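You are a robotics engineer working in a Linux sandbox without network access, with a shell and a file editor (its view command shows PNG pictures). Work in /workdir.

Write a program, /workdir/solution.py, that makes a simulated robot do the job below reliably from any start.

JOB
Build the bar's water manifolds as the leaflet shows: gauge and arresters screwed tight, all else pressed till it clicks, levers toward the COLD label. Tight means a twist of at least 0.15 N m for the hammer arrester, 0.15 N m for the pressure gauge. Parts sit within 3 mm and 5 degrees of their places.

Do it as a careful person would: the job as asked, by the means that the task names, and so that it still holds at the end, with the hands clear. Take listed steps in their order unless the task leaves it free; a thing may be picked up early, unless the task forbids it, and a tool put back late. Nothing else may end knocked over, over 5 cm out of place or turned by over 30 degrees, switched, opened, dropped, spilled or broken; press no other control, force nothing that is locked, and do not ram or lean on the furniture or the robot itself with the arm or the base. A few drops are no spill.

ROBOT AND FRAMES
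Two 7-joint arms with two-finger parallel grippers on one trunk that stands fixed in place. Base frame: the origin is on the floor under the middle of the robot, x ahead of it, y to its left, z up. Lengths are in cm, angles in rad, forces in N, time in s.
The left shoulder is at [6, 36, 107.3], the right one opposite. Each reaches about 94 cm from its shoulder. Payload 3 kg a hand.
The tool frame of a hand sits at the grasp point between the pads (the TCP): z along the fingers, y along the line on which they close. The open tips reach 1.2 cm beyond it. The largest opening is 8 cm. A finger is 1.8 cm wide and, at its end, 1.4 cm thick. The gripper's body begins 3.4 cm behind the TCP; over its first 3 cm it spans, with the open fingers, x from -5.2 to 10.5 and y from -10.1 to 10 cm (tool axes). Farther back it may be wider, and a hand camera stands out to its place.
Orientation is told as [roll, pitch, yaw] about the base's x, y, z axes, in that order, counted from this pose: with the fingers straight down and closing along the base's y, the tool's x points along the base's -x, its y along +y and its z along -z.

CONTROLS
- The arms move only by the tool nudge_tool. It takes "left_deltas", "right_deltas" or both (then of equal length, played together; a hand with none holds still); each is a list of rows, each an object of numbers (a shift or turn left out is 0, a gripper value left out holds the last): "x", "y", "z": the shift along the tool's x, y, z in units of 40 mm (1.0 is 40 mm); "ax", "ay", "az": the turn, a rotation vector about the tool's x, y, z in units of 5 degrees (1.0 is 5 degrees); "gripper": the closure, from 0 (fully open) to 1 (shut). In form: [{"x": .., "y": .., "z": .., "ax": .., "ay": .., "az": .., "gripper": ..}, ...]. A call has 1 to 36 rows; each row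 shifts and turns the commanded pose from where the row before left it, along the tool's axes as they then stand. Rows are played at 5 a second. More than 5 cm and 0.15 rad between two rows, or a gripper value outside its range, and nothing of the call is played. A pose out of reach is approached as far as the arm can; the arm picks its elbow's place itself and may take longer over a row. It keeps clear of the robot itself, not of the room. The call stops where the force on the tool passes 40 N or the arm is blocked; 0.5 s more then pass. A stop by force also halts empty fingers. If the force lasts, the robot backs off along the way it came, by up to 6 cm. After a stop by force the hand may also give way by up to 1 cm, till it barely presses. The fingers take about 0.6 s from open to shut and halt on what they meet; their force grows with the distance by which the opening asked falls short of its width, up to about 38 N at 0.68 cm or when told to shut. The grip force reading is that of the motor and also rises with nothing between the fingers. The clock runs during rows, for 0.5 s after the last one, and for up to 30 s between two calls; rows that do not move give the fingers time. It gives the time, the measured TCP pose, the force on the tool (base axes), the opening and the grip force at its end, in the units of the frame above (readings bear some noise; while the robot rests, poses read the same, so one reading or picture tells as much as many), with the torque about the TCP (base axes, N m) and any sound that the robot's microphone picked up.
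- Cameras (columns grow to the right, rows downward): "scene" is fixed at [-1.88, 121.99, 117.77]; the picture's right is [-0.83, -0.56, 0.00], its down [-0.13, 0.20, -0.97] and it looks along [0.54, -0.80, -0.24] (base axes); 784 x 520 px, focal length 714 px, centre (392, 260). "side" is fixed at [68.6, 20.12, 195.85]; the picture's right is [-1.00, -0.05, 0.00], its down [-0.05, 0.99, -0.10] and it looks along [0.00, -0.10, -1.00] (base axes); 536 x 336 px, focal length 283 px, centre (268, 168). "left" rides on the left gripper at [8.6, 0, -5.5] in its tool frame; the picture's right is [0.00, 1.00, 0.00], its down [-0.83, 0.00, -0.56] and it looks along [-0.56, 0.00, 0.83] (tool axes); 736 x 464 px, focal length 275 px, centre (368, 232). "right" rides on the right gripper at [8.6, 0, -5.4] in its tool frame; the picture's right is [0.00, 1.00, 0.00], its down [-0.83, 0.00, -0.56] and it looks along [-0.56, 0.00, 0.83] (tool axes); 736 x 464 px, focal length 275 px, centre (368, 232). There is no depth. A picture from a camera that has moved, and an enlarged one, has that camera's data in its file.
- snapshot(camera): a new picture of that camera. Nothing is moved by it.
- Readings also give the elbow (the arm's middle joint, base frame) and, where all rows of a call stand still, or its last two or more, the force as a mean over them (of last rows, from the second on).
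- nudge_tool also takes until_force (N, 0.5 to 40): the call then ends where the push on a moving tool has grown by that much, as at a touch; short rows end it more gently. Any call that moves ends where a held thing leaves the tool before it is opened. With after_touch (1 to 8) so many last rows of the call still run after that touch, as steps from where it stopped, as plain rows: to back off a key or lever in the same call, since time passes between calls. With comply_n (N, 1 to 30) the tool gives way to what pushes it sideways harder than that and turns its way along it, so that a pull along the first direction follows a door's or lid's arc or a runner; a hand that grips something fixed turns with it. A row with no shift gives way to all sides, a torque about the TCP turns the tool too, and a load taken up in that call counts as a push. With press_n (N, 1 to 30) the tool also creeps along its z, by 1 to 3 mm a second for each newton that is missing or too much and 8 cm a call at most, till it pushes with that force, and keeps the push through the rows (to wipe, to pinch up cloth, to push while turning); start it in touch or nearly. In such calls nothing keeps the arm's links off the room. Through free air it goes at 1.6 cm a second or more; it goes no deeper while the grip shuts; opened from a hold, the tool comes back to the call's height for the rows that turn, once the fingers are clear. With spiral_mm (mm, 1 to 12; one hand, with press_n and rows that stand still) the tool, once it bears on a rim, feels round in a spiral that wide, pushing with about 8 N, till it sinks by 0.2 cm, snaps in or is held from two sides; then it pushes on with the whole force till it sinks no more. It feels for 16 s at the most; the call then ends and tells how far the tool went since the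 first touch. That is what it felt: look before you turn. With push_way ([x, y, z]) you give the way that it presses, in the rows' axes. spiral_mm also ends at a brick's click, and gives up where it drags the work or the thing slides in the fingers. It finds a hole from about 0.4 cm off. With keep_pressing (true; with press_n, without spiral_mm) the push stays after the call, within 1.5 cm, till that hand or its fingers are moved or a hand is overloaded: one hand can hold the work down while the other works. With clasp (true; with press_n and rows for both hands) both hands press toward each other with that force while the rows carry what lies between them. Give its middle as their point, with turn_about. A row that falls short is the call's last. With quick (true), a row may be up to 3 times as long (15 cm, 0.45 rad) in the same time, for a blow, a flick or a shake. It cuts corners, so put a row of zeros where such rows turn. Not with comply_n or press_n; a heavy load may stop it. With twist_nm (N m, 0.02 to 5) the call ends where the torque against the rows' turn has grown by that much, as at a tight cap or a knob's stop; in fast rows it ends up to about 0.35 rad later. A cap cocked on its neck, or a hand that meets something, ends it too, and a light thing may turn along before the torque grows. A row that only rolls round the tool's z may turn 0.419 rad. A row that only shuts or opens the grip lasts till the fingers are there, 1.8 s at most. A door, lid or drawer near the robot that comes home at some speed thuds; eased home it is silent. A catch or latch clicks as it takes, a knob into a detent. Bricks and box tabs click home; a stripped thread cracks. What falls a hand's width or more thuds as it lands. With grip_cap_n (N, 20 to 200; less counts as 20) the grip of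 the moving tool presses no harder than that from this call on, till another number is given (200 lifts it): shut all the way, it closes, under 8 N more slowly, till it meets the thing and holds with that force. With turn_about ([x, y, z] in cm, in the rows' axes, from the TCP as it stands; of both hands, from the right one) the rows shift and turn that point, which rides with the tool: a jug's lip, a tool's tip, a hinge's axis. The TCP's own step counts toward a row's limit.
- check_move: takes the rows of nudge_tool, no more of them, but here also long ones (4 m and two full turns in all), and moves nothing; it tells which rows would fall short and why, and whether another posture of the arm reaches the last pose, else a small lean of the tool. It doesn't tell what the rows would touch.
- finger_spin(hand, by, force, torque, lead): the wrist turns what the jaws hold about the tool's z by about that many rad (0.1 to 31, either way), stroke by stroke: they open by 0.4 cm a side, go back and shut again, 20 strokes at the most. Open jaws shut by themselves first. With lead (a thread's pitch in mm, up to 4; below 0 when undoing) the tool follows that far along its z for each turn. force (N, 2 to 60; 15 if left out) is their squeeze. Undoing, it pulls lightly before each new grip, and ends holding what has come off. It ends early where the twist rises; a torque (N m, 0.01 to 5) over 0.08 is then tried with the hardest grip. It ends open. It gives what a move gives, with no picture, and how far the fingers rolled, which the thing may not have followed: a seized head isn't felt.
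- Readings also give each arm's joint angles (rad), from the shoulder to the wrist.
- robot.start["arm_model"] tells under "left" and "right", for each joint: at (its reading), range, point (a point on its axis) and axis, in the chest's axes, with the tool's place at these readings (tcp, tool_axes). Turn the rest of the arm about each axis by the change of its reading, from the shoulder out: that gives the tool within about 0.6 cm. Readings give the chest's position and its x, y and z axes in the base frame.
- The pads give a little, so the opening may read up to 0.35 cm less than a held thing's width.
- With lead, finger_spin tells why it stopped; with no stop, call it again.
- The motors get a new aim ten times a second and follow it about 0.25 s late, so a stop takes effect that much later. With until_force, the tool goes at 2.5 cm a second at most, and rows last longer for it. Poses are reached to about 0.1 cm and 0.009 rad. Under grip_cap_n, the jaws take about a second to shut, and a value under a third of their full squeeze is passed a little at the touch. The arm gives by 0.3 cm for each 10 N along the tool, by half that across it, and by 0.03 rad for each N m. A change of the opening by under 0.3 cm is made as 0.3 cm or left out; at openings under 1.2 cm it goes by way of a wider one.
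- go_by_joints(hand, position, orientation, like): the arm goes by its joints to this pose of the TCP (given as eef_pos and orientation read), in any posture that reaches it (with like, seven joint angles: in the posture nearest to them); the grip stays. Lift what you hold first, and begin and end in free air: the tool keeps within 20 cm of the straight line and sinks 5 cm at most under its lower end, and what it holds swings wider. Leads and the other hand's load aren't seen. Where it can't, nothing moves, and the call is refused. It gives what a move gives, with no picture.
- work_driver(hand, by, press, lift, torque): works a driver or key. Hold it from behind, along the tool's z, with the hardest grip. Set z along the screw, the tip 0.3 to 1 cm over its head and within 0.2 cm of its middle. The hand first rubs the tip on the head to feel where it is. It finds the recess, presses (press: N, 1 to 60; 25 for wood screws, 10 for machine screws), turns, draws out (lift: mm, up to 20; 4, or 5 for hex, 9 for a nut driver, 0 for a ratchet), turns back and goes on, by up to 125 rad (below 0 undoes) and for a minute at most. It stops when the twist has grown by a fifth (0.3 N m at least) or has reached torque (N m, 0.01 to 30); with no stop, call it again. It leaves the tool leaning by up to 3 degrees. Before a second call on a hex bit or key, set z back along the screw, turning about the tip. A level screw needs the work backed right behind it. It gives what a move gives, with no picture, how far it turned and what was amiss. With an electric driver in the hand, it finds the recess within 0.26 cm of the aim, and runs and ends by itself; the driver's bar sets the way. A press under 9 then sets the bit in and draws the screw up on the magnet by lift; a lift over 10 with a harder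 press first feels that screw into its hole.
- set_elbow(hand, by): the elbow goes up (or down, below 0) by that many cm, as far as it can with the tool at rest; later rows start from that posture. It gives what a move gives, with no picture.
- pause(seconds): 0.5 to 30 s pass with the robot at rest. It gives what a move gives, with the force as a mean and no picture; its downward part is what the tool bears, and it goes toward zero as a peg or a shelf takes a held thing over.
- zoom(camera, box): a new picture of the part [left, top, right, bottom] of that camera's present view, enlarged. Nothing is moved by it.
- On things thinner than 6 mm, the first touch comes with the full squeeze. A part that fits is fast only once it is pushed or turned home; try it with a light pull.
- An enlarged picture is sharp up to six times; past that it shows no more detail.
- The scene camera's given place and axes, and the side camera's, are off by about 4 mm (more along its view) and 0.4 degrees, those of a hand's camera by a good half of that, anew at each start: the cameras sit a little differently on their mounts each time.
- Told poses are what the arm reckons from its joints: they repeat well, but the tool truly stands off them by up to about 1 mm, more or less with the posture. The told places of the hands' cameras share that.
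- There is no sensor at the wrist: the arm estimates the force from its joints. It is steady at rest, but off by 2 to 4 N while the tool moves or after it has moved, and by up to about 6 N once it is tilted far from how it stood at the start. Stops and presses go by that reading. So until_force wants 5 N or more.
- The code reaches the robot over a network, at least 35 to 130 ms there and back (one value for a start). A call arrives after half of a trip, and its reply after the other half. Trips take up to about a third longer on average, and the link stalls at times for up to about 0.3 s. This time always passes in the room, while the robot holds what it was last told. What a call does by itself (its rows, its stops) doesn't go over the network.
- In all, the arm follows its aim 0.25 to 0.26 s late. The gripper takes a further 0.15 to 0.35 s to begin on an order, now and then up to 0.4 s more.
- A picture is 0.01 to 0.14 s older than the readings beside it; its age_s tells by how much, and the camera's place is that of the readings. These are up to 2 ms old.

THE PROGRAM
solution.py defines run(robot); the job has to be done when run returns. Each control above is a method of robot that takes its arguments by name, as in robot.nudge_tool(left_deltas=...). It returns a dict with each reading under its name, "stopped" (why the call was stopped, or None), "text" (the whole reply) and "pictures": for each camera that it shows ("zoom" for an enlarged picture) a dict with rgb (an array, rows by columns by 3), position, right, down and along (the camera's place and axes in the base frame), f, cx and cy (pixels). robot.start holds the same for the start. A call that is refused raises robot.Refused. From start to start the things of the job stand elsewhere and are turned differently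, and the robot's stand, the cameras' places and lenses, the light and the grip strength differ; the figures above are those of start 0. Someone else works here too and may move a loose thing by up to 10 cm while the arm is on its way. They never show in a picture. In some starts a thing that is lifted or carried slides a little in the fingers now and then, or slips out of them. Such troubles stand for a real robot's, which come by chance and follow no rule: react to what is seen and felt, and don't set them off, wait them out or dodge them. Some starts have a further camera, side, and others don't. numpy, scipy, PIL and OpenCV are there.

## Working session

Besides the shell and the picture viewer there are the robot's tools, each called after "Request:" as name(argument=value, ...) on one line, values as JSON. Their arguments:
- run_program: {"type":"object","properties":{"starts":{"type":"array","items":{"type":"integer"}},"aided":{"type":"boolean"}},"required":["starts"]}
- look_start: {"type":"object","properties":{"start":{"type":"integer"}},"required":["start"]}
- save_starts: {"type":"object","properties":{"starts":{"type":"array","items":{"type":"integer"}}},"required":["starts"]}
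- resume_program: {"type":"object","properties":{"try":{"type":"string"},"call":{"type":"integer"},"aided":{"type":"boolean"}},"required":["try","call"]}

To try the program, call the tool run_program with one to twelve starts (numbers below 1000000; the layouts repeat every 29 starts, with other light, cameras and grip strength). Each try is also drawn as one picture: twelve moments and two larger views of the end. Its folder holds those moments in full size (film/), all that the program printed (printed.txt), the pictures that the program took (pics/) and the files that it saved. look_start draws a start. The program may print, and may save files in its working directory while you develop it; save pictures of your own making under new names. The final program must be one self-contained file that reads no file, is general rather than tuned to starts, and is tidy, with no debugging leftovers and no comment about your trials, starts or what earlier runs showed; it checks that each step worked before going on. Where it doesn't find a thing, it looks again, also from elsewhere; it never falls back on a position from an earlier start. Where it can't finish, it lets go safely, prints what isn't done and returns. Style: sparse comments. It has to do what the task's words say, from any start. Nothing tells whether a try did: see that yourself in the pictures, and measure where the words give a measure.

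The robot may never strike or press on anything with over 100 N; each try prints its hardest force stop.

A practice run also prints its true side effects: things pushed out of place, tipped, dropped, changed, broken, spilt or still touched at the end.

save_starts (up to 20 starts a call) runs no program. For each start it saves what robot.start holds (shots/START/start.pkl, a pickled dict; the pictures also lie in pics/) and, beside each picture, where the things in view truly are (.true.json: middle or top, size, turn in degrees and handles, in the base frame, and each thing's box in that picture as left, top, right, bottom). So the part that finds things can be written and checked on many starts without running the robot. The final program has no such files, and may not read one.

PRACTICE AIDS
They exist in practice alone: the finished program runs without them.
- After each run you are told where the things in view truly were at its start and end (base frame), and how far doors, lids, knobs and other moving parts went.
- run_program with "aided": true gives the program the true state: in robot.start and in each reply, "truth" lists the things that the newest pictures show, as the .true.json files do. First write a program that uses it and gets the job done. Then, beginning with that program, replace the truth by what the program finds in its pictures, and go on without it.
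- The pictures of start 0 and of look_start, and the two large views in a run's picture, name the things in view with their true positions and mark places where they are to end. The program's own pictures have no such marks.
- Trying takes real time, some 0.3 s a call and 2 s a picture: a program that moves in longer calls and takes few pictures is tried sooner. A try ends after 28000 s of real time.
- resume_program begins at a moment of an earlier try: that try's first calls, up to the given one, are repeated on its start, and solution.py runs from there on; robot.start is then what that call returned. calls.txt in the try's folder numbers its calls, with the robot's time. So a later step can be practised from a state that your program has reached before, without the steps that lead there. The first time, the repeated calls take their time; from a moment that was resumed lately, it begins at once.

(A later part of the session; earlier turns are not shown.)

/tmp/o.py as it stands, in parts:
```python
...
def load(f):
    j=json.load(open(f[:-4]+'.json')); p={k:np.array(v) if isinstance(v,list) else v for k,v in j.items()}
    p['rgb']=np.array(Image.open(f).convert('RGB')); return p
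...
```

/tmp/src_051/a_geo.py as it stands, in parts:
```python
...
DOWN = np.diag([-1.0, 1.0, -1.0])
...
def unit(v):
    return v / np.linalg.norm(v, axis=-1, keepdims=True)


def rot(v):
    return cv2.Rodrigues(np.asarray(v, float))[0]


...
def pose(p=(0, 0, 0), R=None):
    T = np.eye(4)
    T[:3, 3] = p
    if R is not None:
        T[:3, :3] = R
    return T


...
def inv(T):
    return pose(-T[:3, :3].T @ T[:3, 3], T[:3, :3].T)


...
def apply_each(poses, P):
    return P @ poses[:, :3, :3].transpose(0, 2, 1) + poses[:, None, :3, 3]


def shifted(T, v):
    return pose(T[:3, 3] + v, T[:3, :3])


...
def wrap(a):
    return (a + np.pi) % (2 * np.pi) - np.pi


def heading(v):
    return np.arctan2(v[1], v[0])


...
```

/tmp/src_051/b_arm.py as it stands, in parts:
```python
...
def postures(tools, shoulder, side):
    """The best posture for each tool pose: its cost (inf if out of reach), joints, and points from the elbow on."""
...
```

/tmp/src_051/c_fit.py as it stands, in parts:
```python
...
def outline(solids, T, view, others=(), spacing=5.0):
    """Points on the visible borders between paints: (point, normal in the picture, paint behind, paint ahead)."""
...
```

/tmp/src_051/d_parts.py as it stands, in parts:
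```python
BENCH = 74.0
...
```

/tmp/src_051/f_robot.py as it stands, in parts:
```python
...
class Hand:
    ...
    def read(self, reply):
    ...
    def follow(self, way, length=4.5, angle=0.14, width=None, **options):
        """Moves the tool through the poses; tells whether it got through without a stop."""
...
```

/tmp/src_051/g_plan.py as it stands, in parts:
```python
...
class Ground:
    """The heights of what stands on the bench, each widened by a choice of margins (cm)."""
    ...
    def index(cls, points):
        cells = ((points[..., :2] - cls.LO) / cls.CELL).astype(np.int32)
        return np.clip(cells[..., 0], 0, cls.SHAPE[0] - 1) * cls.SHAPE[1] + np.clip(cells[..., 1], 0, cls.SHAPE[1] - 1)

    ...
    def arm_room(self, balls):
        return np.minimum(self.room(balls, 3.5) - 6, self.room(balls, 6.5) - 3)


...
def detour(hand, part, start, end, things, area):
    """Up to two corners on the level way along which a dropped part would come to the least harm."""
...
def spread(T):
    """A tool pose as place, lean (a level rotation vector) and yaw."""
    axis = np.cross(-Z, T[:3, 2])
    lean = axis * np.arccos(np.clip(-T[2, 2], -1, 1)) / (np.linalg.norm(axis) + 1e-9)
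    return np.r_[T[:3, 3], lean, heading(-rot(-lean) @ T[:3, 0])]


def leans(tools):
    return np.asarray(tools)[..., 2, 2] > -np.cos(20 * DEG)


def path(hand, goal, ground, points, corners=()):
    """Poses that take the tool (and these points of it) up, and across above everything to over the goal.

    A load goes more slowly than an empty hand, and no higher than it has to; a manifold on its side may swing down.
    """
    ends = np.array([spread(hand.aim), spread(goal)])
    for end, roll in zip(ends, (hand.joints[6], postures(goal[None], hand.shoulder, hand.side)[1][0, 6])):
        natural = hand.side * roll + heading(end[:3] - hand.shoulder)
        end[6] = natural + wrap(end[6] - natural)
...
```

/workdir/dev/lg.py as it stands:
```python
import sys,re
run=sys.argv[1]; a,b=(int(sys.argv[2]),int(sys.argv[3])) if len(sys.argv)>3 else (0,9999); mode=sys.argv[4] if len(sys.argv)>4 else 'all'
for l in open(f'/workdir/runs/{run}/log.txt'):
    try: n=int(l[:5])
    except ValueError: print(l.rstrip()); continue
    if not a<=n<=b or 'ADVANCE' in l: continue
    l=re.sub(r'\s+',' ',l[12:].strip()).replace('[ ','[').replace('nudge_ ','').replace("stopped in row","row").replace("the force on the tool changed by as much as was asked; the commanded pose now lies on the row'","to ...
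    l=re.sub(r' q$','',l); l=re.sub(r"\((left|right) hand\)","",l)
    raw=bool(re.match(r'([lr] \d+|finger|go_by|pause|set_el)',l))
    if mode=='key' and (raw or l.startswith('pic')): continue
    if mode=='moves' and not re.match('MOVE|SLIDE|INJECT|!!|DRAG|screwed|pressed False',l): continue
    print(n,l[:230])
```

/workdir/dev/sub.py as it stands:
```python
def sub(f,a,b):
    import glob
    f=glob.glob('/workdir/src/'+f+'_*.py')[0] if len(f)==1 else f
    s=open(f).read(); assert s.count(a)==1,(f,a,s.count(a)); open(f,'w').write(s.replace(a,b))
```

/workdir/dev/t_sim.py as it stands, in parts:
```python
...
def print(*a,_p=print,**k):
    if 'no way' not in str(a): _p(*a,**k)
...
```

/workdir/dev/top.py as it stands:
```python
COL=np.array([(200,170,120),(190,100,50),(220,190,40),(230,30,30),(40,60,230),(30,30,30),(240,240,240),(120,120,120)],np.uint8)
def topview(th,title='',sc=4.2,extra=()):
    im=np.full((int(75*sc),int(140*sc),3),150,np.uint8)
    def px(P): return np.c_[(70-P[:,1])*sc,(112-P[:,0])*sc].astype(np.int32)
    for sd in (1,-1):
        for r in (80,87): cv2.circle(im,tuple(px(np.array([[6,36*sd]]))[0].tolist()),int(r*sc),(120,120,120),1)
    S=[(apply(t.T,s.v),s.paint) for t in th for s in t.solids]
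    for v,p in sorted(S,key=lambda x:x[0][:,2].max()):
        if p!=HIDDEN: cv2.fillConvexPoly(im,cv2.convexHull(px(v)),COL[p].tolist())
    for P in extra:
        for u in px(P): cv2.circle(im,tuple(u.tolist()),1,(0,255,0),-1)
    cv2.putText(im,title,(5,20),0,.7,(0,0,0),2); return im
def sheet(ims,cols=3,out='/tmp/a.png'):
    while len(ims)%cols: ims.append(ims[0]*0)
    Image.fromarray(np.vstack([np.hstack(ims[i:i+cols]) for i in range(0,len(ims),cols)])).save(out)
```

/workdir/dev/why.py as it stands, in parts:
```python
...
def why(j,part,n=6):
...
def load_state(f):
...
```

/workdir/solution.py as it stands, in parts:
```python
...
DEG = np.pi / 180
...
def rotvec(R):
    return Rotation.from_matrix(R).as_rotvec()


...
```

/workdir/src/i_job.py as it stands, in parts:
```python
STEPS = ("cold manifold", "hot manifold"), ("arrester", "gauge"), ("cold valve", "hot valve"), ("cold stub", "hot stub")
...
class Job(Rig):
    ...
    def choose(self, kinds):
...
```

```bash
cd /workdir; python dev/lg.py 053_start147 80 112 all | cut -c1-190; echo; python dev/lg.py 053_start195 55 68 all | cut -c1-210; grep -B3 -A2 "passed its limit" runs/053_start143/log.txt | cut -c1-230
```

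```text
80 r 6 {'press_n': 6, 'push_way': [-0.01, 0.0, 1.0]} [63.76, -6.32, 81.11] F [-1.2, 0.3, 2.3] w 1.57
80 pressed True height -0.01
81 r 1 [63.77, -6.32, 81.12] F [-0.5, 0.7, 2.1] w 3.08
82 r 3 [63.79, -6.3, 85.5] F [-0.9, 0.6, 0.4] w 3.08
82 MOVE left hot manifold [79.05 34.51 75.8 ] -> [54.83 -15.09 74. ] lean 30>60 skew 0 cost 6.7
83 r 27 [62.26, -64.06, 106.95] F [0.3, 0.4, 1.6] w 7.98 q [0.04 0.29 -0.56 1.75 0.17 1.16 -0.57]
84 l 6 [69.14, 47.93, 92.78] F [-1.3, 0.9, -0.9] w 8.01
85 l 6 [75.27, 34.56, 85.76] F [-1.4, 1.3, 0.7] w 8.01
86 l 6 [75.27, 34.65, 80.87] F [-1.3, 1.5, 0.5] w 8.01
87 pic 20 left
87 locate hot manifold [1.18] [79.01 34.47 75.8 ] moved [-0.04 -0.04 0. ] 0.1 TRUE [-0.02 0.08 0. ] tilt 90/90
88 l 4 [75.15, 34.5, 79.93] F [-0.9, 1.2, 0.4] w 3.08
89 l 10 {uf: 9} [75.16, 34.55, 75.82] F [0.3, 1.3, 0.1] w 3.08 q [-0.34 0.88 0.4 1.82 0.56 0.13 -1.35]
90 l 1 [75.15, 34.56, 75.84] F [0.5, 1.3, 1.0] w 1.54
91 l 1 [75.22, 34.57, 76.62] F [-0.3, 0.7, -4.6] w 1.54
92 l 1 [75.2, 34.67, 77.27] F [-2.2, 0.4, -3.5] w 1.54
93 l 7 [64.44, 29.47, 83.64] F [-0.5, 2.4, -4.5] w 1.54
94 l 7 [55.6, 18.46, 87.14] F [-1.6, 0.7, -3.8] w 1.54
95 l 7 [53.98, 2.06, 83.77] F [-2.4, 0.5, -3.4] w 1.54
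96 l 6 [53.69, -2.65, 84.04] F [-1.3, -0.2, -3.6] w 1.54
97 set_el l 0 {'by': 10.366926929531814} [53.7, -2.64, 84.05] F [-1.4, -0.5, -3.7] w 1.54 q [1.48 1.03 -0.55 1.68 2.12 -0.58 -3.64]
98 set_el l 0 {'by': 10.256926929531815} [53.7, -2.64, 84.05] F [-1.2, -0.4, -3.6] w 1.54 q [1.48 1.03 -0.55 1.68 2.12 -0.58 -3.64]
99 l 4 [53.63, -2.79, 84.0] F [-0.4, -1.8, -3.5] w 1.54
100 set_el l 0 {'by': 10.090331732786836} [53.63, -2.87, 84.03] F [-0.4, -0.9, -3.8] w 1.54 q [1.49 1.03 -0.55 1.68 2.11 -0.57 -3.64]
101 set_el l 0 {'by': 10.080331732786831} [53.63, -2.87, 84.02] F [-0.4, -1.3, -3.8] w 1.54 q [1.49 1.03 -0.55 1.68 2.11 -0.57 -3.64]
102 l 3 [53.64, -2.66, 86.63] F [-1.4, -0.3, -4.6] w 1.54
103 l 10 [56.11, -4.64, 110.13] F [0.4, -0.9, -4.9] w 1.54 q [1.77 0.74 -0.96 1.74 2.08 -0.57 -3.64]
104 l 6 [55.93, -5.05, 107.73] F [-1.8, -0.3, -4.0] w 1.54
105 set_el l 0 {'by': 7.214121019058595} [55.93, -5.05, 107.73] F [-1.9, -0.2, -3.9] w 1.54 q [1.75 0.77 -0.92 1.74 2.07 -0.58 -3.64]
106 set_el l 0 {'by': 7.214121019058595} [55.93, -5.05, 107.73] F [-1.9, -0.1, -3.8] w 1.54 q [1.75 0.77 -0.92 1.74 2.07 -0.58 -3.64]
107 l 10 [55.67, -5.29, 105.82] F [0.1, -0.7, -3.5] w 1.54 q [1.74 0.8 -0.89 1.75 2.05 -0.58 -3.63]
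108 set_el l 0 {'by': 7.3532766413924975} [55.67, -5.3, 105.8] F [-0.2, -1.3, -4.1] w 1.54 q [1.74 0.8 -0.89 1.75 2.05 -0.58 -3.63]
109 set_el l 0 {'by': 7.3532766413924975} [55.67, -5.29, 105.8] F [-0.2, -1.3, -4.0] w 1.54 q [1.74 0.8 -0.89 1.75 2.05 -0.58 -3.63]
109 !! the left hand did not get there
110 l 5 [55.39, -5.56, 103.38] F [-1.4, -3.5, -3.7] w 1.54
111 set_el l 0 {'by': 7.657859081122211} [55.4, -5.55, 103.35] F [-0.4, -2.3, -3.8] w 1.54 q [1.72 0.83 -0.85 1.75 2.04 -0.58 -3.62]
112 set_el l 0 {'by': 7.657859081122211} [55.4, -5.55, 103.35] F [-0.4, -2.1, -3.9] w 1.54 q [1.72 0.83 -0.85 1.75 2.04 -0.58 -3.62]

55 l 1 [88.52, 15.79, 77.92] F [1.8, 0.3, 0.6] w 1.52
56 l 8 [83.45, 26.4, 83.57] F [-0.6, 0.7, -0.4] w 1.52
57 l 7 [79.33, 42.78, 83.47] F [-0.1, 1.8, 0.0] w 1.52
58 l 7 [75.26, 59.07, 84.0] F [2.8, 1.3, -0.2] w 1.52
59 l 7 [63.74, 67.5, 81.76] F [0.0, 0.8, -3.0] w 1.52
60 pic 16 left
60 !! the hot manifold does not sit in the left hand as it should
61 l 2 [63.68, 67.47, 81.81] F [1.5, 1.5, -1.5] w 1.52
62 pic 17 left
62 !! the hot manifold does not sit in the left hand as it should
63 l 2 [63.68, 67.4, 81.71] F [-0.3, 0.4, -1.2] w 1.52
64 pic 18 left
64 !! the hot manifold does not sit in the left hand as it should
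65 l 2 [63.69, 67.43, 81.82] F [-0.1, -1.0, -2.4] w 1.52
66 pic 19 left
66 !! the hot manifold does not sit in the left hand as it should
67 l 3 [61.65, 67.42, 77.91] F [1.9, 2.1, 2.7] w 1.54
68 l 10 {uf: 6} [61.56, 67.53, 76.14] F [1.8, 1.3, 0.8] w 1.54 q [-0.27 0.75 -0.22 1.9 -0.88 0.42 -1.19] STOP row 6 : touchs line, as far along as th
 547 1217.3       nudge_ l 1  [65.22, 28.89, 75.68] F [-0.3, -0.9, 0.6] w 2.4 q    
 548 1218.0       nudge_ l 1  [65.23, 28.91, 76.38] F [-0.6, -0.4, -0.9] w 2.4 q    
 549 1218.8       nudge_ l 1  [65.23, 28.93, 77.24] F [-3.1, -0.6, 10.5] w 2.16 q    
 550 1219.5       nudge_ l 7  [65.49, 28.83, 77.7] F [-0.4, 0.6, 0.7] w 0.0 q    STOP stopped in row 1 (left hand): the force on the tool passed its limit at 40 N (the readings are from after the stop); the commanded pose is now t
 550 1219.5 !! the hot valve slipped out of the left hand
 551 1220.6       nudge_ l 3  [65.43, 28.87, 82.2] F [0.0, 0.1, -0.1] w 0.0 q    
```

```bash
cd /workdir && grep -h "MOVE left hot manifold" runs/047_start118/log.txt runs/046_start111/log.txt runs/053_start140/log.txt runs/053_start147/log.txt | cut -c1-140; python dev/lg.py 053_start140 71 92 all | cut -c1-150 | grep -v pic; cat > /tmp/q2.py <<'EOF'
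import sys; A=sys.argv[1:]; sys.argv=sys.argv[:1]
exec(open('/workdir/dev/why.py').read().split("if __name__")[0])
j=load_state('/workdir/runs/%s/state_%s.pkl'%tuple(A[:2]))
m=j.choose(STEPS[0]); h=m.hand; print(h.name,m.grasp[:3,3],m.goal[:3,3],m.cost)
j.things.remove(m.part); h.load=m.part; h.held=m.held
h.aim=h.pose=shifted(m.grasp,Z*1.5); h.joints=postures(h.pose[None],h.shoulder,h.side)[1][0]
g=Ground(j.things)
for ht in 5.5,1.5:
    goal=shifted(m.goal@inv(m.held),Z*ht)
    W=np.array(path(h,goal,g,j.outline(h,1.5),detour(h,h.load,h.aim[:2,3],goal[:2,3],j.things,j.area))+[goal])
    c,q,b=postures(W,h.shoulder,h.side)
    for T,c_,q_ in list(zip(W,c,q))[::2]: print(T[:3,3].round(1),spread(T)[[3,4,6]].round(2),'%.2f'%c_,q_.round(2))
    print(c[-1],q[-1].round(2)); break
EOF
python /tmp/q2.py 053_start147 82
```

```text
  61  139.5 MOVE left hot manifold [78.94 34.71 75.8 ] -> [ 54.83 -19.09  74.  ] lean 30>60 skew 0 cost 6.6
  64  150.0 MOVE left hot manifold [83.   39.38 75.8 ] -> [ 54.83 -19.09  74.  ] lean 30>60 skew 0 cost 6.6
  48  116.5 MOVE left hot manifold [85.95 40.34 75.8 ] -> [ 54.  -19.2  74. ] lean 42>48 skew 0 cost 5.9
  64  129.8 MOVE left hot manifold [85.9  40.37 75.8 ] -> [ 54.  -19.2  74. ] lean 42>48 skew 0 cost 5.9
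  71  146.7 MOVE left hot manifold [88.15 35.26 75.8 ] -> [ 54.83 -19.09  74.  ] lean 30>60 skew 0 cost 6.3
  82  149.8 MOVE left hot manifold [79.05 34.51 75.8 ] -> [ 54.83 -15.09  74.  ] lean 30>60 skew 0 cost 6.7
71 locate hot manifold [0.12, 1.04, 0.59, 0.63, 0.37] [88.15 35.26 75.8 ] moved [2.26 -5.12 0. ] 0.2 TRUE [0.07 0.09 0. ] tilt 90/90
71 !! the hot manifold has been moved
71 MOVE left hot manifold [88.15 35.26 75.8 ] -> [54.83 -19.09 74. ] lean 30>60 skew 0 cost 6.3
72 l 9 [83.05, 37.36, 88.17] F [-1.7, 0.9, 3.6] w 8.0 q [-0.21 0.77 0.23 1.74 0.08 -0.03 -2.74]
73 l 7 [83.65, 36.01, 88.16] F [-1.2, -0.2, 4.8] w 8.0
74 l 7 [84.25, 34.59, 88.18] F [-0.8, -0.3, 3.2] w 8.0
75 l 7 [84.86, 33.43, 88.16] F [-1.3, -0.4, 3.8] w 8.0
76 l 8 [84.77, 33.41, 80.8] F [-1.8, -1.1, 4.5] w 8.0
77 locate hot manifold [1.05] [88.11 35.29 75.8 ] moved [-0.05 0.04 0. ] 0.2 TRUE [0.11 0.07 0. ] tilt 90/90
78 l 4 [84.78, 33.48, 79.76] F [-0.9, -0.7, 3.6] w 3.07
79 l 9 {uf: 9} [84.77, 33.46, 75.75] F [-2.5, -1.9, 4.7] w 3.07 q [0.28 1.1 -0.25 1.37 0.9 0.24 -0.76]
80 l 1 [84.77, 33.46, 75.77] F [-1.9, -2.5, 4.6] w 1.55
81 l 1 [84.82, 33.48, 76.53] F [-1.5, -0.6, 0.3] w 1.55
82 l 1 [84.77, 33.46, 77.23] F [-1.2, -0.2, 0.0] w 1.55
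83 l 8 [70.72, 30.15, 81.89] F [-0.4, -0.6, 0.9] w 1.55
84 l 8 [56.89, 16.89, 87.45] F [-1.1, -0.3, 0.7] w 1.55
85 l 7 [54.15, 0.63, 84.94] F [-1.4, 0.2, 1.6] w 1.55
86 set_el l 0 {'by': 6.858709079567646} [54.13, 0.61, 84.96] F [-1.9, -0.5, 0.6] w 1.55 q [1.41 0.91 -0.47 1.84 1.92 -0.57 -3.17]
87 set_el l 0 {'by': 6.858709079567646} [54.13, 0.61, 84.96] F [-1.9, -0.6, 0.6] w 1.55 q [1.41 0.91 -0.47 1.84 1.92 -0.57 -3.17]
88 l 7 [53.96, -3.15, 84.15] F [-0.7, -1.9, 1.3] w 1.55
89 set_el l 0 {'by': 12.312337500534682} [53.96, -3.12, 84.15] F [-0.3, -2.2, 1.3] w 1.55 q [1.51 1.07 -0.62 1.61 2.29 -0.57 -3.62]
90 set_el l 0 {'by': 12.312337500534682} [53.96, -3.12, 84.15] F [-0.4, -2.2, 1.3] w 1.55 q [1.51 1.07 -0.62 1.61 2.29 -0.57 -3.62]
91 l 6 [53.92, -3.44, 84.06] F [-0.6, -0.5, 1.1] w 1.55
92 set_el l 0 {'by': 10.980215631274007} [53.92, -3.43, 84.11] F [-0.7, -0.5, 1.2] w 1.55 q [1.5 1.07 -0.6 1.59 2.28 -0.58 -3.64]
left [75.24 34.62 75.8 ] [ 54.83 -15.09  74.  ] 6.726561239736597
[75.2 34.6 78.8] [-0.33 -0.41 -0.68] 0.27 [-0.27  0.79  0.33  1.84  0.67  0.19 -1.4 ]
[73.1 33.6 79.5] [-0.3  -0.43 -0.77] 0.30 [-0.41  0.77  0.47  1.97  0.41  0.05 -1.3 ]
[68.8 31.6 82.5] [-0.25 -0.48 -0.95] 0.21 [-0.48  0.65  0.5   2.2  -0.09 -0.11 -1.  ]
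[64.5 29.5 83.6] [-0.2  -0.53 -1.14] 0.31 [-0.29  0.53  0.32  2.37 -0.23 -0.27 -0.95]
[60.2 27.5 85.1] [-0.15 -0.58 -1.32] 0.88 [-0.04  0.41  0.16  2.53 -0.08 -0.39 -1.15]
[57.8 25.  86.5] [-0.1  -0.63 -1.5 ] 1.38 [ 0.32  0.35 -0.1   2.61  0.04 -0.46 -1.3 ]
[56.7 20.6 87. ] [-0.05 -0.68 -1.69] 1.62 [ 0.87  0.4  -0.49  2.62  0.13 -0.48 -1.35]
[54.6 16.4 87.2] [-0.   -0.73 -1.87] 1.73 [ 1.28  0.5  -0.73  2.63  0.28 -0.47 -1.45]
[54.4 11.7 87.2] [ 0.05 -0.79 -2.05] 1.37 [ 1.56  0.65 -0.87  2.55  0.4  -0.38 -1.55]
[54.2  6.9 85.6] [ 0.1  -0.84 -2.24] 1.24 [ 1.71  0.84 -0.89  2.43  0.63 -0.28 -1.75]
[54.   2.1 83.7] [ 0.15 -0.89 -2.42] 1.42 [ 1.86  1.07 -1.01  2.34  0.4  -0.13 -1.55]
[53.7 -2.6 84.1] [ 0.2  -0.94 -2.6 ] 1.04 [ 1.49  0.68 -0.75  2.09 -1.4   0.42 -0.35]
[53.5 -7.4 84.7] [ 0.25 -0.99 -2.79] 0.70 [ 1.11  0.61 -0.23  1.97 -1.49  0.79 -0.6 ]
[53.4 -9.8 85. ] [ 0.27 -1.01 -2.88] 0.69 [ 1.28  0.68 -0.39  1.9  -1.35  0.76 -0.75]
0.6897233194953144 [ 1.28  0.68 -0.39  1.9  -1.35  0.76 -0.75]
```

```bash
cd /workdir && python dev/lg.py 047_start118 61 76 all | cut -c1-150 | grep -v "pic\|locate"; python dev/lg.py 053_start147 165 200 all | cut -c1-150 | grep -v "pic\|set_el"| head -24; grep -c "did not get there" runs/04[3-9]*/log.txt runs/05*/log.txt | grep -v ":0"; grep -l check_move dev/* 2>/dev/null
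```

```text
61 r 3 [63.72, -6.29, 85.41] F [-0.9, 1.6, 0.0] w 3.08
61 MOVE left hot manifold [78.94 34.71 75.8 ] -> [54.83 -19.09 74. ] lean 30>60 skew 0 cost 6.6
62 r 27 [62.19, -63.96, 106.97] F [-2.3, 2.5, 0.2] w 8.01 q [0.04 0.28 -0.56 1.75 0.16 1.16 -0.57]
63 l 15 [75.04, 34.86, 80.8] F [-1.4, 1.6, -1.3] w 8.01 q [-0.27 0.74 0.32 1.86 0.67 0.22 -1.38]
64 !! the hot manifold has been moved
64 MOVE left hot manifold [83. 39.38 75.8 ] -> [54.83 -19.09 74. ] lean 30>60 skew 0 cost 6.6
65 l 9 [79.25, 39.73, 80.74] F [-0.7, 0.7, -2.3] w 8.01 q [-0.28 0.83 0.24 1.66 0.6 0.38 -1.4 ]
67 l 4 [79.24, 39.65, 79.84] F [0.3, 0.8, -2.1] w 3.05
68 l 9 {uf: 9} [79.21, 39.74, 75.84] F [0.6, 0.0, -2.8] w 3.05 q [-0.29 0.95 0.27 1.6 0.6 0.33 -1.44]
69 l 1 [79.23, 39.64, 75.77] F [0.4, -0.8, -2.1] w 1.54
70 l 1 [79.2, 39.72, 76.57] F [-2.5, 3.0, -6.2] w 1.54
71 l 1 [79.15, 39.69, 77.26] F [-0.4, 1.5, -6.3] w 1.54
72 l 30 [53.49, -13.85, 81.07] F [-0.6, 0.2, -4.1] w 1.54 q [1.99 1.53 -1.17 1.81 0.45 0.41 -1.76]
73 set_el l 0 {'by': 15.0} [53.52, -13.8, 81.03] F [-1.3, -0.4, -2.7] w 1.54 q [1.58 0.97 -0.72 1.76 -0.95 0.57 -0.89]
74 set_el l 0 {'by': 3.1491887167532298} [53.56, -13.76, 81.08] F [-1.9, -0.5, -5.1] w 1.54 q [1.25 0.83 -0.32 1.73 -1.3 0.8 -0.76]
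75 in hand 0.12x311 0.82x320 [-0.06 0.01 0.02] [5.52 3.38 -3.91] TRUE [-0.06 -0.17 -0. ] tilt 3/3
76 l 2 [53.46, -13.86, 81.08] F [-0.9, -1.5, -4.5] w 1.54
167 l 10 [54.07, -7.04, 105.94] F [0.1, -1.2, -3.8] w 1.54 q [1.81 0.84 -0.93 1.79 1.94 -0.58 -3.63]
169 !! the left hand did not get there
170 l 36 {uf: 6} [54.13, -7.07, 91.36] F [-1.4, -0.7, -3.6] w 1.54 q [1.84 1.24 -0.92 1.78 1.95 -0.45 -3.26]
171 l 36 {uf: 6} [54.18, -7.07, 81.58] F [-1.6, -1.4, -3.0] w 1.54 q [1.77 1.46 -0.83 1.64 1.97 -0.48 -3.14] STOP row 26 : touchs line, as far along a
172 l 1 [54.18, -7.08, 81.59] F [-0.3, 0.1, -1.4] w 3.05
173 l 3 [54.13, -7.11, 86.1] F [-1.1, -1.4, -1.9] w 3.05
174 l 3 [54.16, -7.12, 90.09] F [0.0, 0.1, -0.5] w 3.05
175 l 9 [55.73, -8.49, 110.16] F [-0.1, -2.2, 0.1] w 3.05 q [1.93 1.12 -1.18 1.79 1.88 -0.47 -3.19]
176 go_by_ l 0 {'position': [60, 40, 110], 'orientation': [0.0, 0.0, 0.0], 'like': [-0.7289873884951877, -0.04943843373832075, 0.6451765414494088, 2.0
177 l 8 [62.05, 64.02, 107.11] F [0.1, -0.1, -0.6] w 7.98
178 r 27 [61.42, -10.24, 90.93] F [-0.3, 0.3, 1.0] w 7.98 q [0.37 0.39 0.07 1.98 -0.04 0.77 -2.68]
180 r 14 [55.07, -16.01, 91.13] F [0.4, 1.2, 0.4] w 7.98 q [0.51 0.18 -0.12 2.29 0.04 0.67 -1.21]
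182 r 18 [50.1, -7.0, 90.94] F [-1.2, -0.6, 1.2] w 7.98 q [0.88 0.19 -0.29 2.29 0.09 0.67 1.04]
183 locate hot manifold [0.51, 1.12, 0.58, 0.67, 0.37, 1.13, 0.75, 0.69, 0.65] [56.43 -9.98 76.49] moved [0.82 0.79 -4.43] 23.4 TRUE [-0.01 0.01 0. ] 
183 MOVE right hot manifold [56.43 -9.98 76.49] -> [71.69 -5.69 75.8 ] lean 0>0 skew 0 cost 0.8
184 r 32 [55.91, -7.67, 85.24] F [-0.9, 0.8, 2.0] w 7.98 q [0.26 0.42 0.25 2.13 -0.18 0.61 -2.69]
185 r 2 [56.01, -7.69, 84.38] F [-0.1, 0.2, 3.6] w 7.98
186 locate hot manifold [1.11] [56.41 -9.98 76.49] moved [-0.02 0. 0. ] 0.1 TRUE [0.01 0.01 0. ] tilt 0/0
187 r 4 [55.89, -7.53, 83.46] F [0.1, 0.3, 1.8] w 3.02
188 r 9 {uf: 9} [55.96, -7.73, 79.36] F [-1.5, -0.2, 2.1] w 3.02 q [0.28 0.56 0.22 2.11 -0.24 0.5 -2.66]
189 r 1 [55.95, -7.73, 79.36] F [-2.4, -0.2, 4.3] w 1.57
190 r 1 [55.89, -7.71, 80.05] F [-1.1, -0.2, -1.4] w 1.57
191 r 1 [55.9, -7.7, 80.87] F [-0.4, 1.1, -1.8] w 1.57
192 r 30 [72.22, -11.04, 87.74] F [0.5, 0.9, -1.8] w 1.57 q [0.59 0.73 -0.29 1.53 0.24 0.92 0.14]
runs/053_start140/log.txt:4
runs/053_start147/log.txt:4
```

```bash
cd /workdir && cat > /tmp/mk.py <<'EOF'
import sys; sys.argv=sys.argv[:1]
exec(open('/workdir/dev/why.py').read().split("if __name__")[0])
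j=load_state('/workdir/runs/053_start147/state_82.pkl')
m=j.choose(STEPS[0]); h=m.hand
j.things.remove(m.part); h.load=m.part; h.held=m.held
h.aim=h.pose=shifted(m.grasp,Z*1.5); h.joints=postures(h.pose[None],h.shoulder,h.side)[1][0]
g=Ground(j.things); goal=shifted(m.goal@inv(m.held),Z*5.5)
W=np.array([h.aim]+path(h,goal,g,j.outline(h,1.5),detour(h,h.load,h.aim[:2,3],goal[:2,3],j.things,j.area))+[goal])
rows=[]
for A,B in zip(W,W[1:]):
    D=inv(A)@B; rows.append(dict(zip(("x","y","z","ax","ay","az"),np.r_[D[:3,3]/4,rotvec(D[:3,:3])/(5*DEG)].tolist())))
open('/workdir/solution.py','w').write('''import time
rows=%r
def run(robot):
    for r in rows, rows[:12]:
        t=time.time(); o=robot.check_move(left_deltas=r); print(len(r), {k:(v if k!='pictures' else 0) for k,v in o.items() if not k.startswith(('left_','right_','chest','truth'))}, time.time()-t)
'''%rows)
EOF
python /tmp/mk.py
```

```text
(no output)
```

Request:
resume_program(try="053_start147", call=92)

```text
start 147: the program ran to its end; ended at 170 s after 2 calls; force stops 0; side effects: wm hot is still touched; picture: runs/054_start147/film.png
truly, at the start (base frame, cm): manifold board middle [67.7, -6.0, 75.3], turned -85.0 degrees; hot manifold middle [78.3, 35.0, 75.8], turned -129.0 degrees; hot valve middle [62.0, 19.1, 75.1], turned 62.0 degrees; pipe stub middle [72.1, -34.1, 79.0], turned -85.0 degrees; hot valve middle [84.3, 1.3, 75.1], turned -130.0 degrees; pipe stub middle [66.7, -40.7, 79.0], turned -85.0 degrees; hot valve middle [48.0, 19.7, 75.1], turned -168.0 degrees; pipe stub middle [73.2, -46.1, 79.0], turned -85.0 degrees; hammer arrester middle [50.1, -25.7, 75.3], turned -29.0 degrees; cold manifold middle [49.4, -5.4, 77.3], turned -92.0 degrees; cold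 valve middle [72.7, 19.8, 75.1], turned -90.0 degrees; pipe stub middle [66.1, -34.7, 79.0], turned -85.0 degrees; cold valve middle [52.9, 29.5, 75.1], turned -32.0 degrees; pipe stub middle [72.7, -40.1, 79.0], turned -85.0 degrees; cold valve middle [56.7, 37.6, 75.1], turned -76.0 degrees; pipe stub middle [67.2, -46.6, 79.0], turned -85.0 degrees
truly, at the end (base frame, cm): manifold board middle [67.7, -6.0, 75.3], turned -85.0 degrees; hot manifold middle [78.3, 35.0, 77.2], turned -129.0 degrees; hot valve middle [62.0, 19.1, 75.1], turned 62.0 degrees; pipe stub middle [72.1, -34.1, 79.0], turned -85.0 degrees; hot valve middle [55.8, 47.7, 77.0], turned -17.0 degrees; pipe stub middle [66.7, -40.7, 79.0], turned -85.0 degrees; hot valve middle [48.0, 19.7, 75.1], turned -168.0 degrees; pipe stub middle [73.2, -46.1, 79.0], turned -85.0 degrees; hammer arrester middle [50.1, -25.7, 75.3], turned -29.0 degrees; cold manifold middle [63.7, -6.3, 79.1], turned -85.0 degrees; cold valve middle [72.7, 19.8, 75.1], turned -90.0 degrees; pipe stub middle [66.1, -34.7, 79.0], turned -85.0 degrees; cold valve middle [52.9, 29.5, 75.1], turned -32.0 degrees; pipe stub middle [72.7, -40.1, 79.0], turned -85.0 degrees; cold valve middle [56.7, 37.6, 75.1], turned -76.0 degrees; pipe stub middle [67.2, -46.6, 79.0], turned -85.0 degrees
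28 {'stopped': None, 'text': 'every row is in reach', 'every row is in reach': '', 'pictures': 0} 0.3155338764190674
12 {'stopped': None, 'text': 'every row is in reach', 'every row is in reach': '', 'pictures': 0} 0.08005237579345703
```

```bash
cd /workdir && python - <<'EOF'
s=open('solution.py').read().split('def run')[0]
s+='''
def show(o,t): print(t,o['left_eef_pos'],[round(a,2) for a in o['left_joint angles']],o['left_elbow'][2],(o['stopped'] or '')[:60])
def run(robot):
    i=0
    for n in 7,7,7:
        o=robot.nudge_tool(left_deltas=rows[i:i+n]); i+=n; show(o,i)
        print('   ',robot.check_move(left_deltas=rows[i:])['text'][:200])
    o=robot.set_elbow(hand='left',by=8); show(o,'elbow')
    print('   ',robot.check_move(left_deltas=rows[i:])['text'][:200])
    o=robot.nudge_tool(left_deltas=rows[i:]); show(o,'end')
'''
open('solution.py','w').write(s)
EOF
```

```text
(no output)
```

Request:
resume_program(try="053_start147", call=92)

```text
start 147: the program ran to its end; ended at 178 s after 9 calls; force stops 0; side effects: wm hot is still touched; picture: runs/055_start147/film.png
truly, at the start (base frame, cm): manifold board middle [67.7, -6.0, 75.3], turned -85.0 degrees; hot manifold middle [78.3, 35.0, 75.8], turned -129.0 degrees; hot valve middle [62.0, 19.1, 75.1], turned 62.0 degrees; pipe stub middle [72.1, -34.1, 79.0], turned -85.0 degrees; hot valve middle [84.3, 1.3, 75.1], turned -130.0 degrees; pipe stub middle [66.7, -40.7, 79.0], turned -85.0 degrees; hot valve middle [48.0, 19.7, 75.1], turned -168.0 degrees; pipe stub middle [73.2, -46.1, 79.0], turned -85.0 degrees; hammer arrester middle [50.1, -25.7, 75.3], turned -29.0 degrees; cold manifold middle [49.4, -5.4, 77.3], turned -92.0 degrees; cold valve middle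 [72.7, 19.8, 75.1], turned -90.0 degrees; pipe stub middle [66.1, -34.7, 79.0], turned -85.0 degrees; cold valve middle [52.9, 29.5, 75.1], turned -32.0 degrees; pipe stub middle [72.7, -40.1, 79.0], turned -85.0 degrees; cold valve middle [56.7, 37.6, 75.1], turned -76.0 degrees; pipe stub middle [67.2, -46.6, 79.0], turned -85.0 degrees
truly, at the end (base frame, cm): manifold board middle [67.7, -6.0, 75.3], turned -85.0 degrees; hot manifold middle [54.5, -5.2, 82.6], turned 113.0 degrees; hot valve middle [62.0, 19.1, 75.1], turned 62.0 degrees; pipe stub middle [72.1, -34.1, 79.0], turned -85.0 degrees; hot valve middle [55.8, 47.7, 77.0], turned -17.0 degrees; pipe stub middle [66.7, -40.7, 79.0], turned -85.0 degrees; hot valve middle [48.0, 19.7, 75.1], turned -168.0 degrees; pipe stub middle [73.2, -46.1, 79.0], turned -85.0 degrees; hammer arrester middle [50.1, -25.7, 75.3], turned -29.0 degrees; cold manifold middle [63.7, -6.3, 79.1], turned -85.0 degrees; cold valve middle [72.7, 19.8, 75.1], turned -90.0 degrees; pipe stub middle [66.1, -34.7, 79.0], turned -85.0 degrees; cold valve middle [52.9, 29.5, 75.1], turned -32.0 degrees; pipe stub middle [72.7, -40.1, 79.0], turned -85.0 degrees; cold valve middle [56.7, 37.6, 75.1], turned -76.0 degrees; pipe stub middle [67.2, -46.6, 79.0], turned -85.0 degrees
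7 [64.39, 29.46, 83.65] [-0.43, 0.56, 0.59, 2.36, 0.44, -0.27, -1.59] 130.41 
    every row is in reach
14 [55.61, 18.48, 87.23] [0.46, 0.39, 0.1, 2.56, 0.71, -0.58, -1.98] 133.41 
    every row is in reach
21 [53.84, 2.14, 83.79] [1.51, 0.92, -0.57, 1.97, 1.8, -0.44, -3.1] 121.0 
    left hand would fall short: row 3, 4, 5 (row 3: joint 6, 7 at its end (1 is at the shoulder); short by 2.5 cm and 0.105 rad; another posture of the arm reaches the last pose)
elbow [53.96, 2.17, 83.72] [1.35, 0.85, -0.39, 1.99, 1.64, -0.56, -3.03] 122.4 
    left hand would fall short: row 3, 4, 5 (row 3: joint 6, 7 at its end (1 is at the shoulder); short by 2.5 cm and 0.105 rad; another posture of the arm reaches the last pose)
end [53.67, -2.56, 84.08] [1.49, 1.02, -0.55, 1.68, 2.13, -0.57, -3.64] 117.7
```

```bash
cd /workdir && cp -r src /tmp/src_053 && cat > /tmp/e5.py <<'EOF'
exec(open('/workdir/dev/sub.py').read())
s=open('/workdir/src/g_plan.py').read()
a=s.index('def path(hand,')
s=s[:a]+'''def track(hand, goal, corners, begin, end):
    """Even poses from the hand's aim by the corners to the goal; the tool turns between these shares of the way."""
    ends = np.array([spread(hand.aim), spread(goal)])
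    for place, roll in zip(ends, (hand.joints[6], postures(goal[None], hand.shoulder, hand.side)[1][0, 6])):
        natural = hand.side * roll + heading(place[:3] - hand.shoulder)
        place[6] = natural + wrap(place[6] - natural)
    corners = np.vstack([ends[0, :2], *corners, ends[1, :2]])
    run = np.r_[0, np.cumsum(np.linalg.norm(np.diff(corners, axis=0), axis=1) + 1e-6)]
    change, pace = ends[1] - ends[0], 2.5 if hand.load else 4
    count = int(max(np.hypot(run[-1], change[2]) / pace, np.linalg.norm(change[3:]) / 0.125 / (end - begin))) + 2
    share, line = np.linspace(0, 1, count), np.linspace(*ends, count)
    line[:, :2] = np.transpose([np.interp(share * run[-1], run, c) for c in corners.T])
    line[:, 3:] = ends[0, 3:] + np.outer(np.interp(share, (begin, end), (0, 1)), change[3:])
    return np.array([pose(v[:3], rot(v[3:6]) @ rot(Z * v[6]) @ DOWN) for v in line])


def raised(hand, line, ground, points):
    """The line, lifted so that the arm and these points of the tool pass above everything; and how hard it is to follow.

    A load goes no higher than it has to; a manifold on its side may swing down.
    """
    slope, lowest = (1.5, 1.2) if hand.load else (0, 10 if np.linalg.norm(line[-1, :2, 3] - line[0, :2, 3]) > 5 else 3)
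    on_side = (line[[0, -1]] @ hand.held)[:, 2, 2].max() < 0.5
    margin = 5.5 if hand.load and hand.load.family == "manifold" and on_side else 2
    order = np.arange(len(line))
    ramp = slope * np.maximum(0, np.abs(order - order[:, None]) - 1)
    for _ in range(12):
        cost, joints, balls = postures(line, hand.shoulder, hand.side)
        body = apply_each(line, points)
        top = ground.top(body, 2.5)
        room = (body[..., 2] - np.maximum(top + margin * (top > BENCH), BENCH + lowest)).min(1)
        room = np.minimum(room, np.where(cost < np.inf, ground.arm_room(balls) - 1.5 - 3.5 * leans(line), 0))
        if room.min() > -0.05 and cost.max() < np.inf:
            break
        line[:, 2, 3] = np.maximum(line[:, 2, 3], (np.where(room < 0, line[:, 2, 3] - room, 0) - ramp).max(1))
        out = (line[:, :3, 3] - hand.shoulder) * (1, 1, 0)
        out = unit(out) * np.sign(np.linalg.norm(out, axis=1) - 58)[:, None]
        line[:, :3, 3] -= out * ndimage.maximum_filter1d((cost == np.inf) * (room.min() > -0.05), 3)[:, None]
    folded = np.maximum(0, -joints[:, 5]).max()
    return line, 3 * folded + np.abs(np.diff(joints[:, 4])).max() + 3 * (cost.max() == np.inf)


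def path(hand, goal, ground, points, corners=()):
    """Poses that take the tool up, and across to over the goal; it turns where the wrist can best follow."""
    line, strain = raised(hand, track(hand, goal, corners, 0, 1), ground, points)
    for share in [(0, 0.6), (0.4, 1), (0, 0.3), (0.7, 1)] * bool(leans(line).any()):
        if strain > 1:
            other, harder = raised(hand, track(hand, goal, corners, *share), ground, points)
            if harder < strain - 0.3:
                line, strain = other, harder
    return [line[0]] * 2 * int(abs(hand.aim[2, 3] - line[0, 2, 3]) > 0.5) + list(line[1:]) + [line[-1]]
'''
open('/workdir/src/g_plan.py','w').write(s)
EOF
python /tmp/e5.py; dev/build.sh; awk 'length>120' src/*.py; cat >> /tmp/q2.py <<'EOF'
C=detour(h,h.load,h.aim[:2,3],goal[:2,3],j.things,j.area)
for sh in (0,1),(0,.6),(.4,1),(0,.3),(.7,1):
    l,s=raised(h,track(h,goal,C,*sh),g,j.outline(h,1.5)); c,q,b=postures(l,h.shoulder,h.side)
    print(sh,len(l),'strain %.2f'%s,'maxcost %.2f'%c.max(),'q6min %.2f'%q[:,5].min(),'q5',q[:,4].min().round(2),q[:,4].max().round(2),'zmax %.1f'%l[:,2,3].max())
EOF
python /tmp/q2.py 053_start147 82; python /tmp/q2.py 053_start140 71 | tail -5; sed -n 1,40p dev/t_sim.py
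```

```text
2225 lines
    """The line, lifted so that the arm and these points of the tool pass above everything; and how hard it is to follow.
left [75.24 34.62 75.8 ] [ 54.83 -15.09  74.  ] 6.726561239736597
[74.4 34.2 78.1] [-0.33 -0.41 -0.68] 0.30 [-0.26  0.8   0.33  1.86  0.73  0.17 -1.45]
[72.8 33.5 79.6] [-0.33 -0.41 -0.68] 0.31 [-0.32  0.74  0.4   1.95  0.67  0.13 -1.4 ]
[71.1 32.7 79.6] [-0.33 -0.41 -0.68] 0.34 [-0.45  0.75  0.52  2.04  0.4   0.05 -1.2 ]
[69.5 31.9 79.1] [-0.33 -0.41 -0.68] 0.36 [-0.53  0.76  0.57  2.11  0.16 -0.01 -1.  ]
[67.9 31.1 79.7] [-0.33 -0.41 -0.68] 0.35 [-0.56  0.73  0.6   2.18  0.05 -0.04 -0.9 ]
[66.2 30.3 79.8] [-0.33 -0.41 -0.68] 0.34 [-0.58  0.71  0.6   2.24 -0.05 -0.08 -0.8 ]
[64.6 29.6 79.8] [-0.33 -0.41 -0.68] 0.33 [-0.58  0.69  0.6   2.29 -0.15 -0.12 -0.7 ]
[62.9 28.8 79.9] [-0.33 -0.41 -0.68] 0.31 [-0.57  0.67  0.58  2.34 -0.24 -0.15 -0.6 ]
[61.3 28.  80.3] [-0.33 -0.41 -0.68] 0.32 [-0.56  0.63  0.56  2.39 -0.33 -0.18 -0.5 ]
[59.7 27.2 80.3] [-0.33 -0.41 -0.68] 0.36 [-0.53  0.61  0.53  2.44 -0.36 -0.22 -0.45]
[58.  26.4 80.3] [-0.33 -0.41 -0.68] 0.44 [-0.5   0.58  0.52  2.49 -0.33 -0.26 -0.45]
[56.4 25.7 80.3] [-0.33 -0.41 -0.68] 0.57 [-0.47  0.56  0.51  2.54 -0.31 -0.3  -0.45]
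[55.  24.7 80.4] [-0.33 -0.41 -0.68] 0.70 [-0.44  0.54  0.5   2.58 -0.27 -0.33 -0.45]
[54.9 22.9 80.6] [-0.33 -0.41 -0.68] 0.71 [-0.36  0.52  0.47  2.58 -0.27 -0.34 -0.4 ]
[54.8 21.1 80.9] [-0.33 -0.41 -0.68] 0.70 [-0.27  0.51  0.43  2.57 -0.26 -0.35 -0.35]
[54.7 19.3 81.1] [-0.33 -0.41 -0.68] 0.69 [-0.21  0.5   0.42  2.56 -0.21 -0.35 -0.35]
[54.7 17.4 81.3] [-0.33 -0.41 -0.68] 0.66 [-0.12  0.49  0.38  2.55 -0.2  -0.34 -0.3 ]
[54.6 15.6 81.6] [-0.33 -0.41 -0.68] 0.62 [-0.04  0.48  0.34  2.54 -0.2  -0.34 -0.25]
[54.5 13.8 81.8] [-0.33 -0.41 -0.68] 0.57 [ 0.03  0.48  0.32  2.52 -0.15 -0.33 -0.25]
[54.4 12.  82.1] [-0.33 -0.41 -0.68] 0.51 [ 0.11  0.48  0.28  2.51 -0.15 -0.32 -0.2 ]
[54.3 10.2 82.7] [-0.33 -0.41 -0.68] 0.41 [ 0.19  0.46  0.24  2.49 -0.15 -0.3  -0.15]
[54.2  8.4 83.5] [-0.33 -0.41 -0.68] 0.30 [ 0.25  0.44  0.23  2.47 -0.1  -0.28 -0.15]
[54.2  6.6 84.8] [-0.3  -0.44 -0.78] 0.21 [ 0.46  0.41  0.07  2.46 -0.07 -0.26 -0.2 ]
[54.1  4.7 84.2] [-0.24 -0.5  -1.02] 0.32 [ 0.82  0.46 -0.2   2.43  0.09 -0.28 -0.45]
[54.   2.9 83.3] [-0.17 -0.56 -1.25] 0.44 [ 1.1   0.55 -0.4   2.39  0.25 -0.29 -0.7 ]
[53.9  1.1 83.6] [-0.11 -0.63 -1.48] 0.50 [ 1.35  0.64 -0.58  2.34  0.4  -0.25 -0.95]
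[53.8 -0.7 83.8] [-0.05 -0.69 -1.71] 0.66 [ 1.57  0.76 -0.75  2.3   0.45 -0.19 -1.1 ]
[53.7 -2.5 84. ] [ 0.02 -0.76 -1.95] 0.96 [ 1.72  0.88 -0.92  2.27  0.2  -0.11 -1.  ]
[53.7 -4.3 84.3] [ 0.08 -0.82 -2.18] 0.94 [ 1.43  0.65 -0.73  2.08 -1.34  0.27  0.  ]
[53.6 -6.2 84.5] [ 0.14 -0.88 -2.41] 0.83 [ 1.38  0.64 -0.61  2.03 -1.34  0.44 -0.25]
[53.5 -8.  84.8] [ 0.21 -0.95 -2.65] 0.75 [ 1.34  0.65 -0.5   1.97 -1.34  0.6  -0.5 ]
[53.4 -9.8 85. ] [ 0.27 -1.01 -2.88] 0.69 [ 1.28  0.68 -0.39  1.9  -1.35  0.76 -0.75]
[53.4 -9.8 85. ] [ 0.27 -1.01 -2.88] 0.69 [ 1.28  0.68 -0.39  1.9  -1.35  0.76 -0.75]
0.6897233194953144 [ 1.28  0.68 -0.39  1.9  -1.35  0.76 -0.75]
(0, 1) 25 strain 3.28 maxcost 1.73 q6min -0.49 q5 -1.49 0.67 zmax 87.2
(0, 0.6) 33 strain 8.62 maxcost inf q6min -1.33 q5 -1.53 0.8 zmax 87.3
(0.4, 1) 33 strain 3.33 maxcost 1.53 q6min -0.48 q5 -1.5 0.73 zmax 85.0
(0, 0.3) 64 strain 8.40 maxcost inf q6min -1.24 q5 -1.52 0.91 zmax 88.5
(0.7, 1) 64 strain 2.63 maxcost 0.96 q6min -0.35 q5 -1.49 0.73 zmax 85.0
(0, 1) 28 strain 3.31 maxcost 1.42 q6min -0.43 q5 -1.54 0.69 zmax 87.4
(0, 0.6) 39 strain 3.51 maxcost 2.44 q6min -0.49 q5 -1.53 0.67 zmax 87.7
(0.4, 1) 39 strain 2.95 maxcost 1.12 q6min -0.37 q5 -1.48 0.61 zmax 86.3
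(0, 0.3) 76 strain 8.72 maxcost inf q6min -1.32 q5 -1.53 0.9 zmax 89.2
(0.7, 1) 76 strain 2.38 maxcost 0.77 q6min -0.27 q5 -1.5 0.26 zmax 85.5
exec(open('/workdir/dev/t_plan.py').read().split("if __name__")[0])
class SimJob(Job):
    def __init__(s,k):
        s.hands=[FH('left'),FH('right')]; s.lost=set(); s.strays=set(); s.things=world(k); s.leaflet,s.board=s.things[:2]; s.rack=[t for t in s.things if t.kind=='rack'][0]
        s.area=np.unpackbits(np.load(f'/workdir/dev/area{k}.npy'))[:460*740].reshape(Ground.SHAPE)>0; s.open={kind:list(v) for kind,v in SEATS.items()}; s.tried=[]; s.log=[]
        for h in s.hands: h.load=None; h.width=8
    def survey(s): pass
    def perform(s,m):
        p=m.part; g=m.goal@inv(m.held); s.strays.discard(p)
        seats=s.open[p.kind]; d=[gap(s.board.T@x,m.goal)[0] for x in seats]
        tag='%s%s%s %.0f>%.0f'%(m.hand.name[0],':'+p.kind[0]+p.family[0],('~%.0f'%(m.grip.skew/DEG) if m.grip.skew else '')+('=' if m.grip.width>6 else '')+('/' if abs(m.grasp[2,1])>.1 and m.grasp[2,3]<77.5 else ''),np.arccos(-m.grasp[2,2])/DEG,np.arccos(-g[2,2])/DEG)
        if min(d)<1 and m.goal[2,3]>75.5:
            s.things.remove(p); s.board.add(p,seats.pop(int(np.argmin(d)))); tag+=' FIT'
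        else: p.T=m.goal; tag+=' up' if m.goal[2,2]>.9 else ' lay'
        if m.cost>2.5 or 'FIT' not in tag or '0>0' not in tag: s.log.append(tag+' %.1f'%m.cost)
        s.n+=1
    def slide(s,m): s.log.append('%s %s %s'%('PULL' if m.grip.width else 'PUSH',m.part.kind,(m.goal-m.part.T)[:2,3])); m.part.T=m.goal
    def drag(s,shift): s.board.T=shifted(s.board.T,shift); s.log.append('DRAG %s'%shift[:2])
def print(*a,_p=print,**k):
    if 'no way' not in str(a): _p(*a,**k)
np.seterr(invalid='ignore')
for k in map(int,sys.argv[1:]):
    j=SimJob(k); j.n=0; t=time.time(); j.build()
    print(k,'moves',j.n,'%.0fs'%(time.time()-t),{a:len(b) for a,b in j.open.items() if b} or 'DONE','|',', '.join(j.log),flush=True)
```

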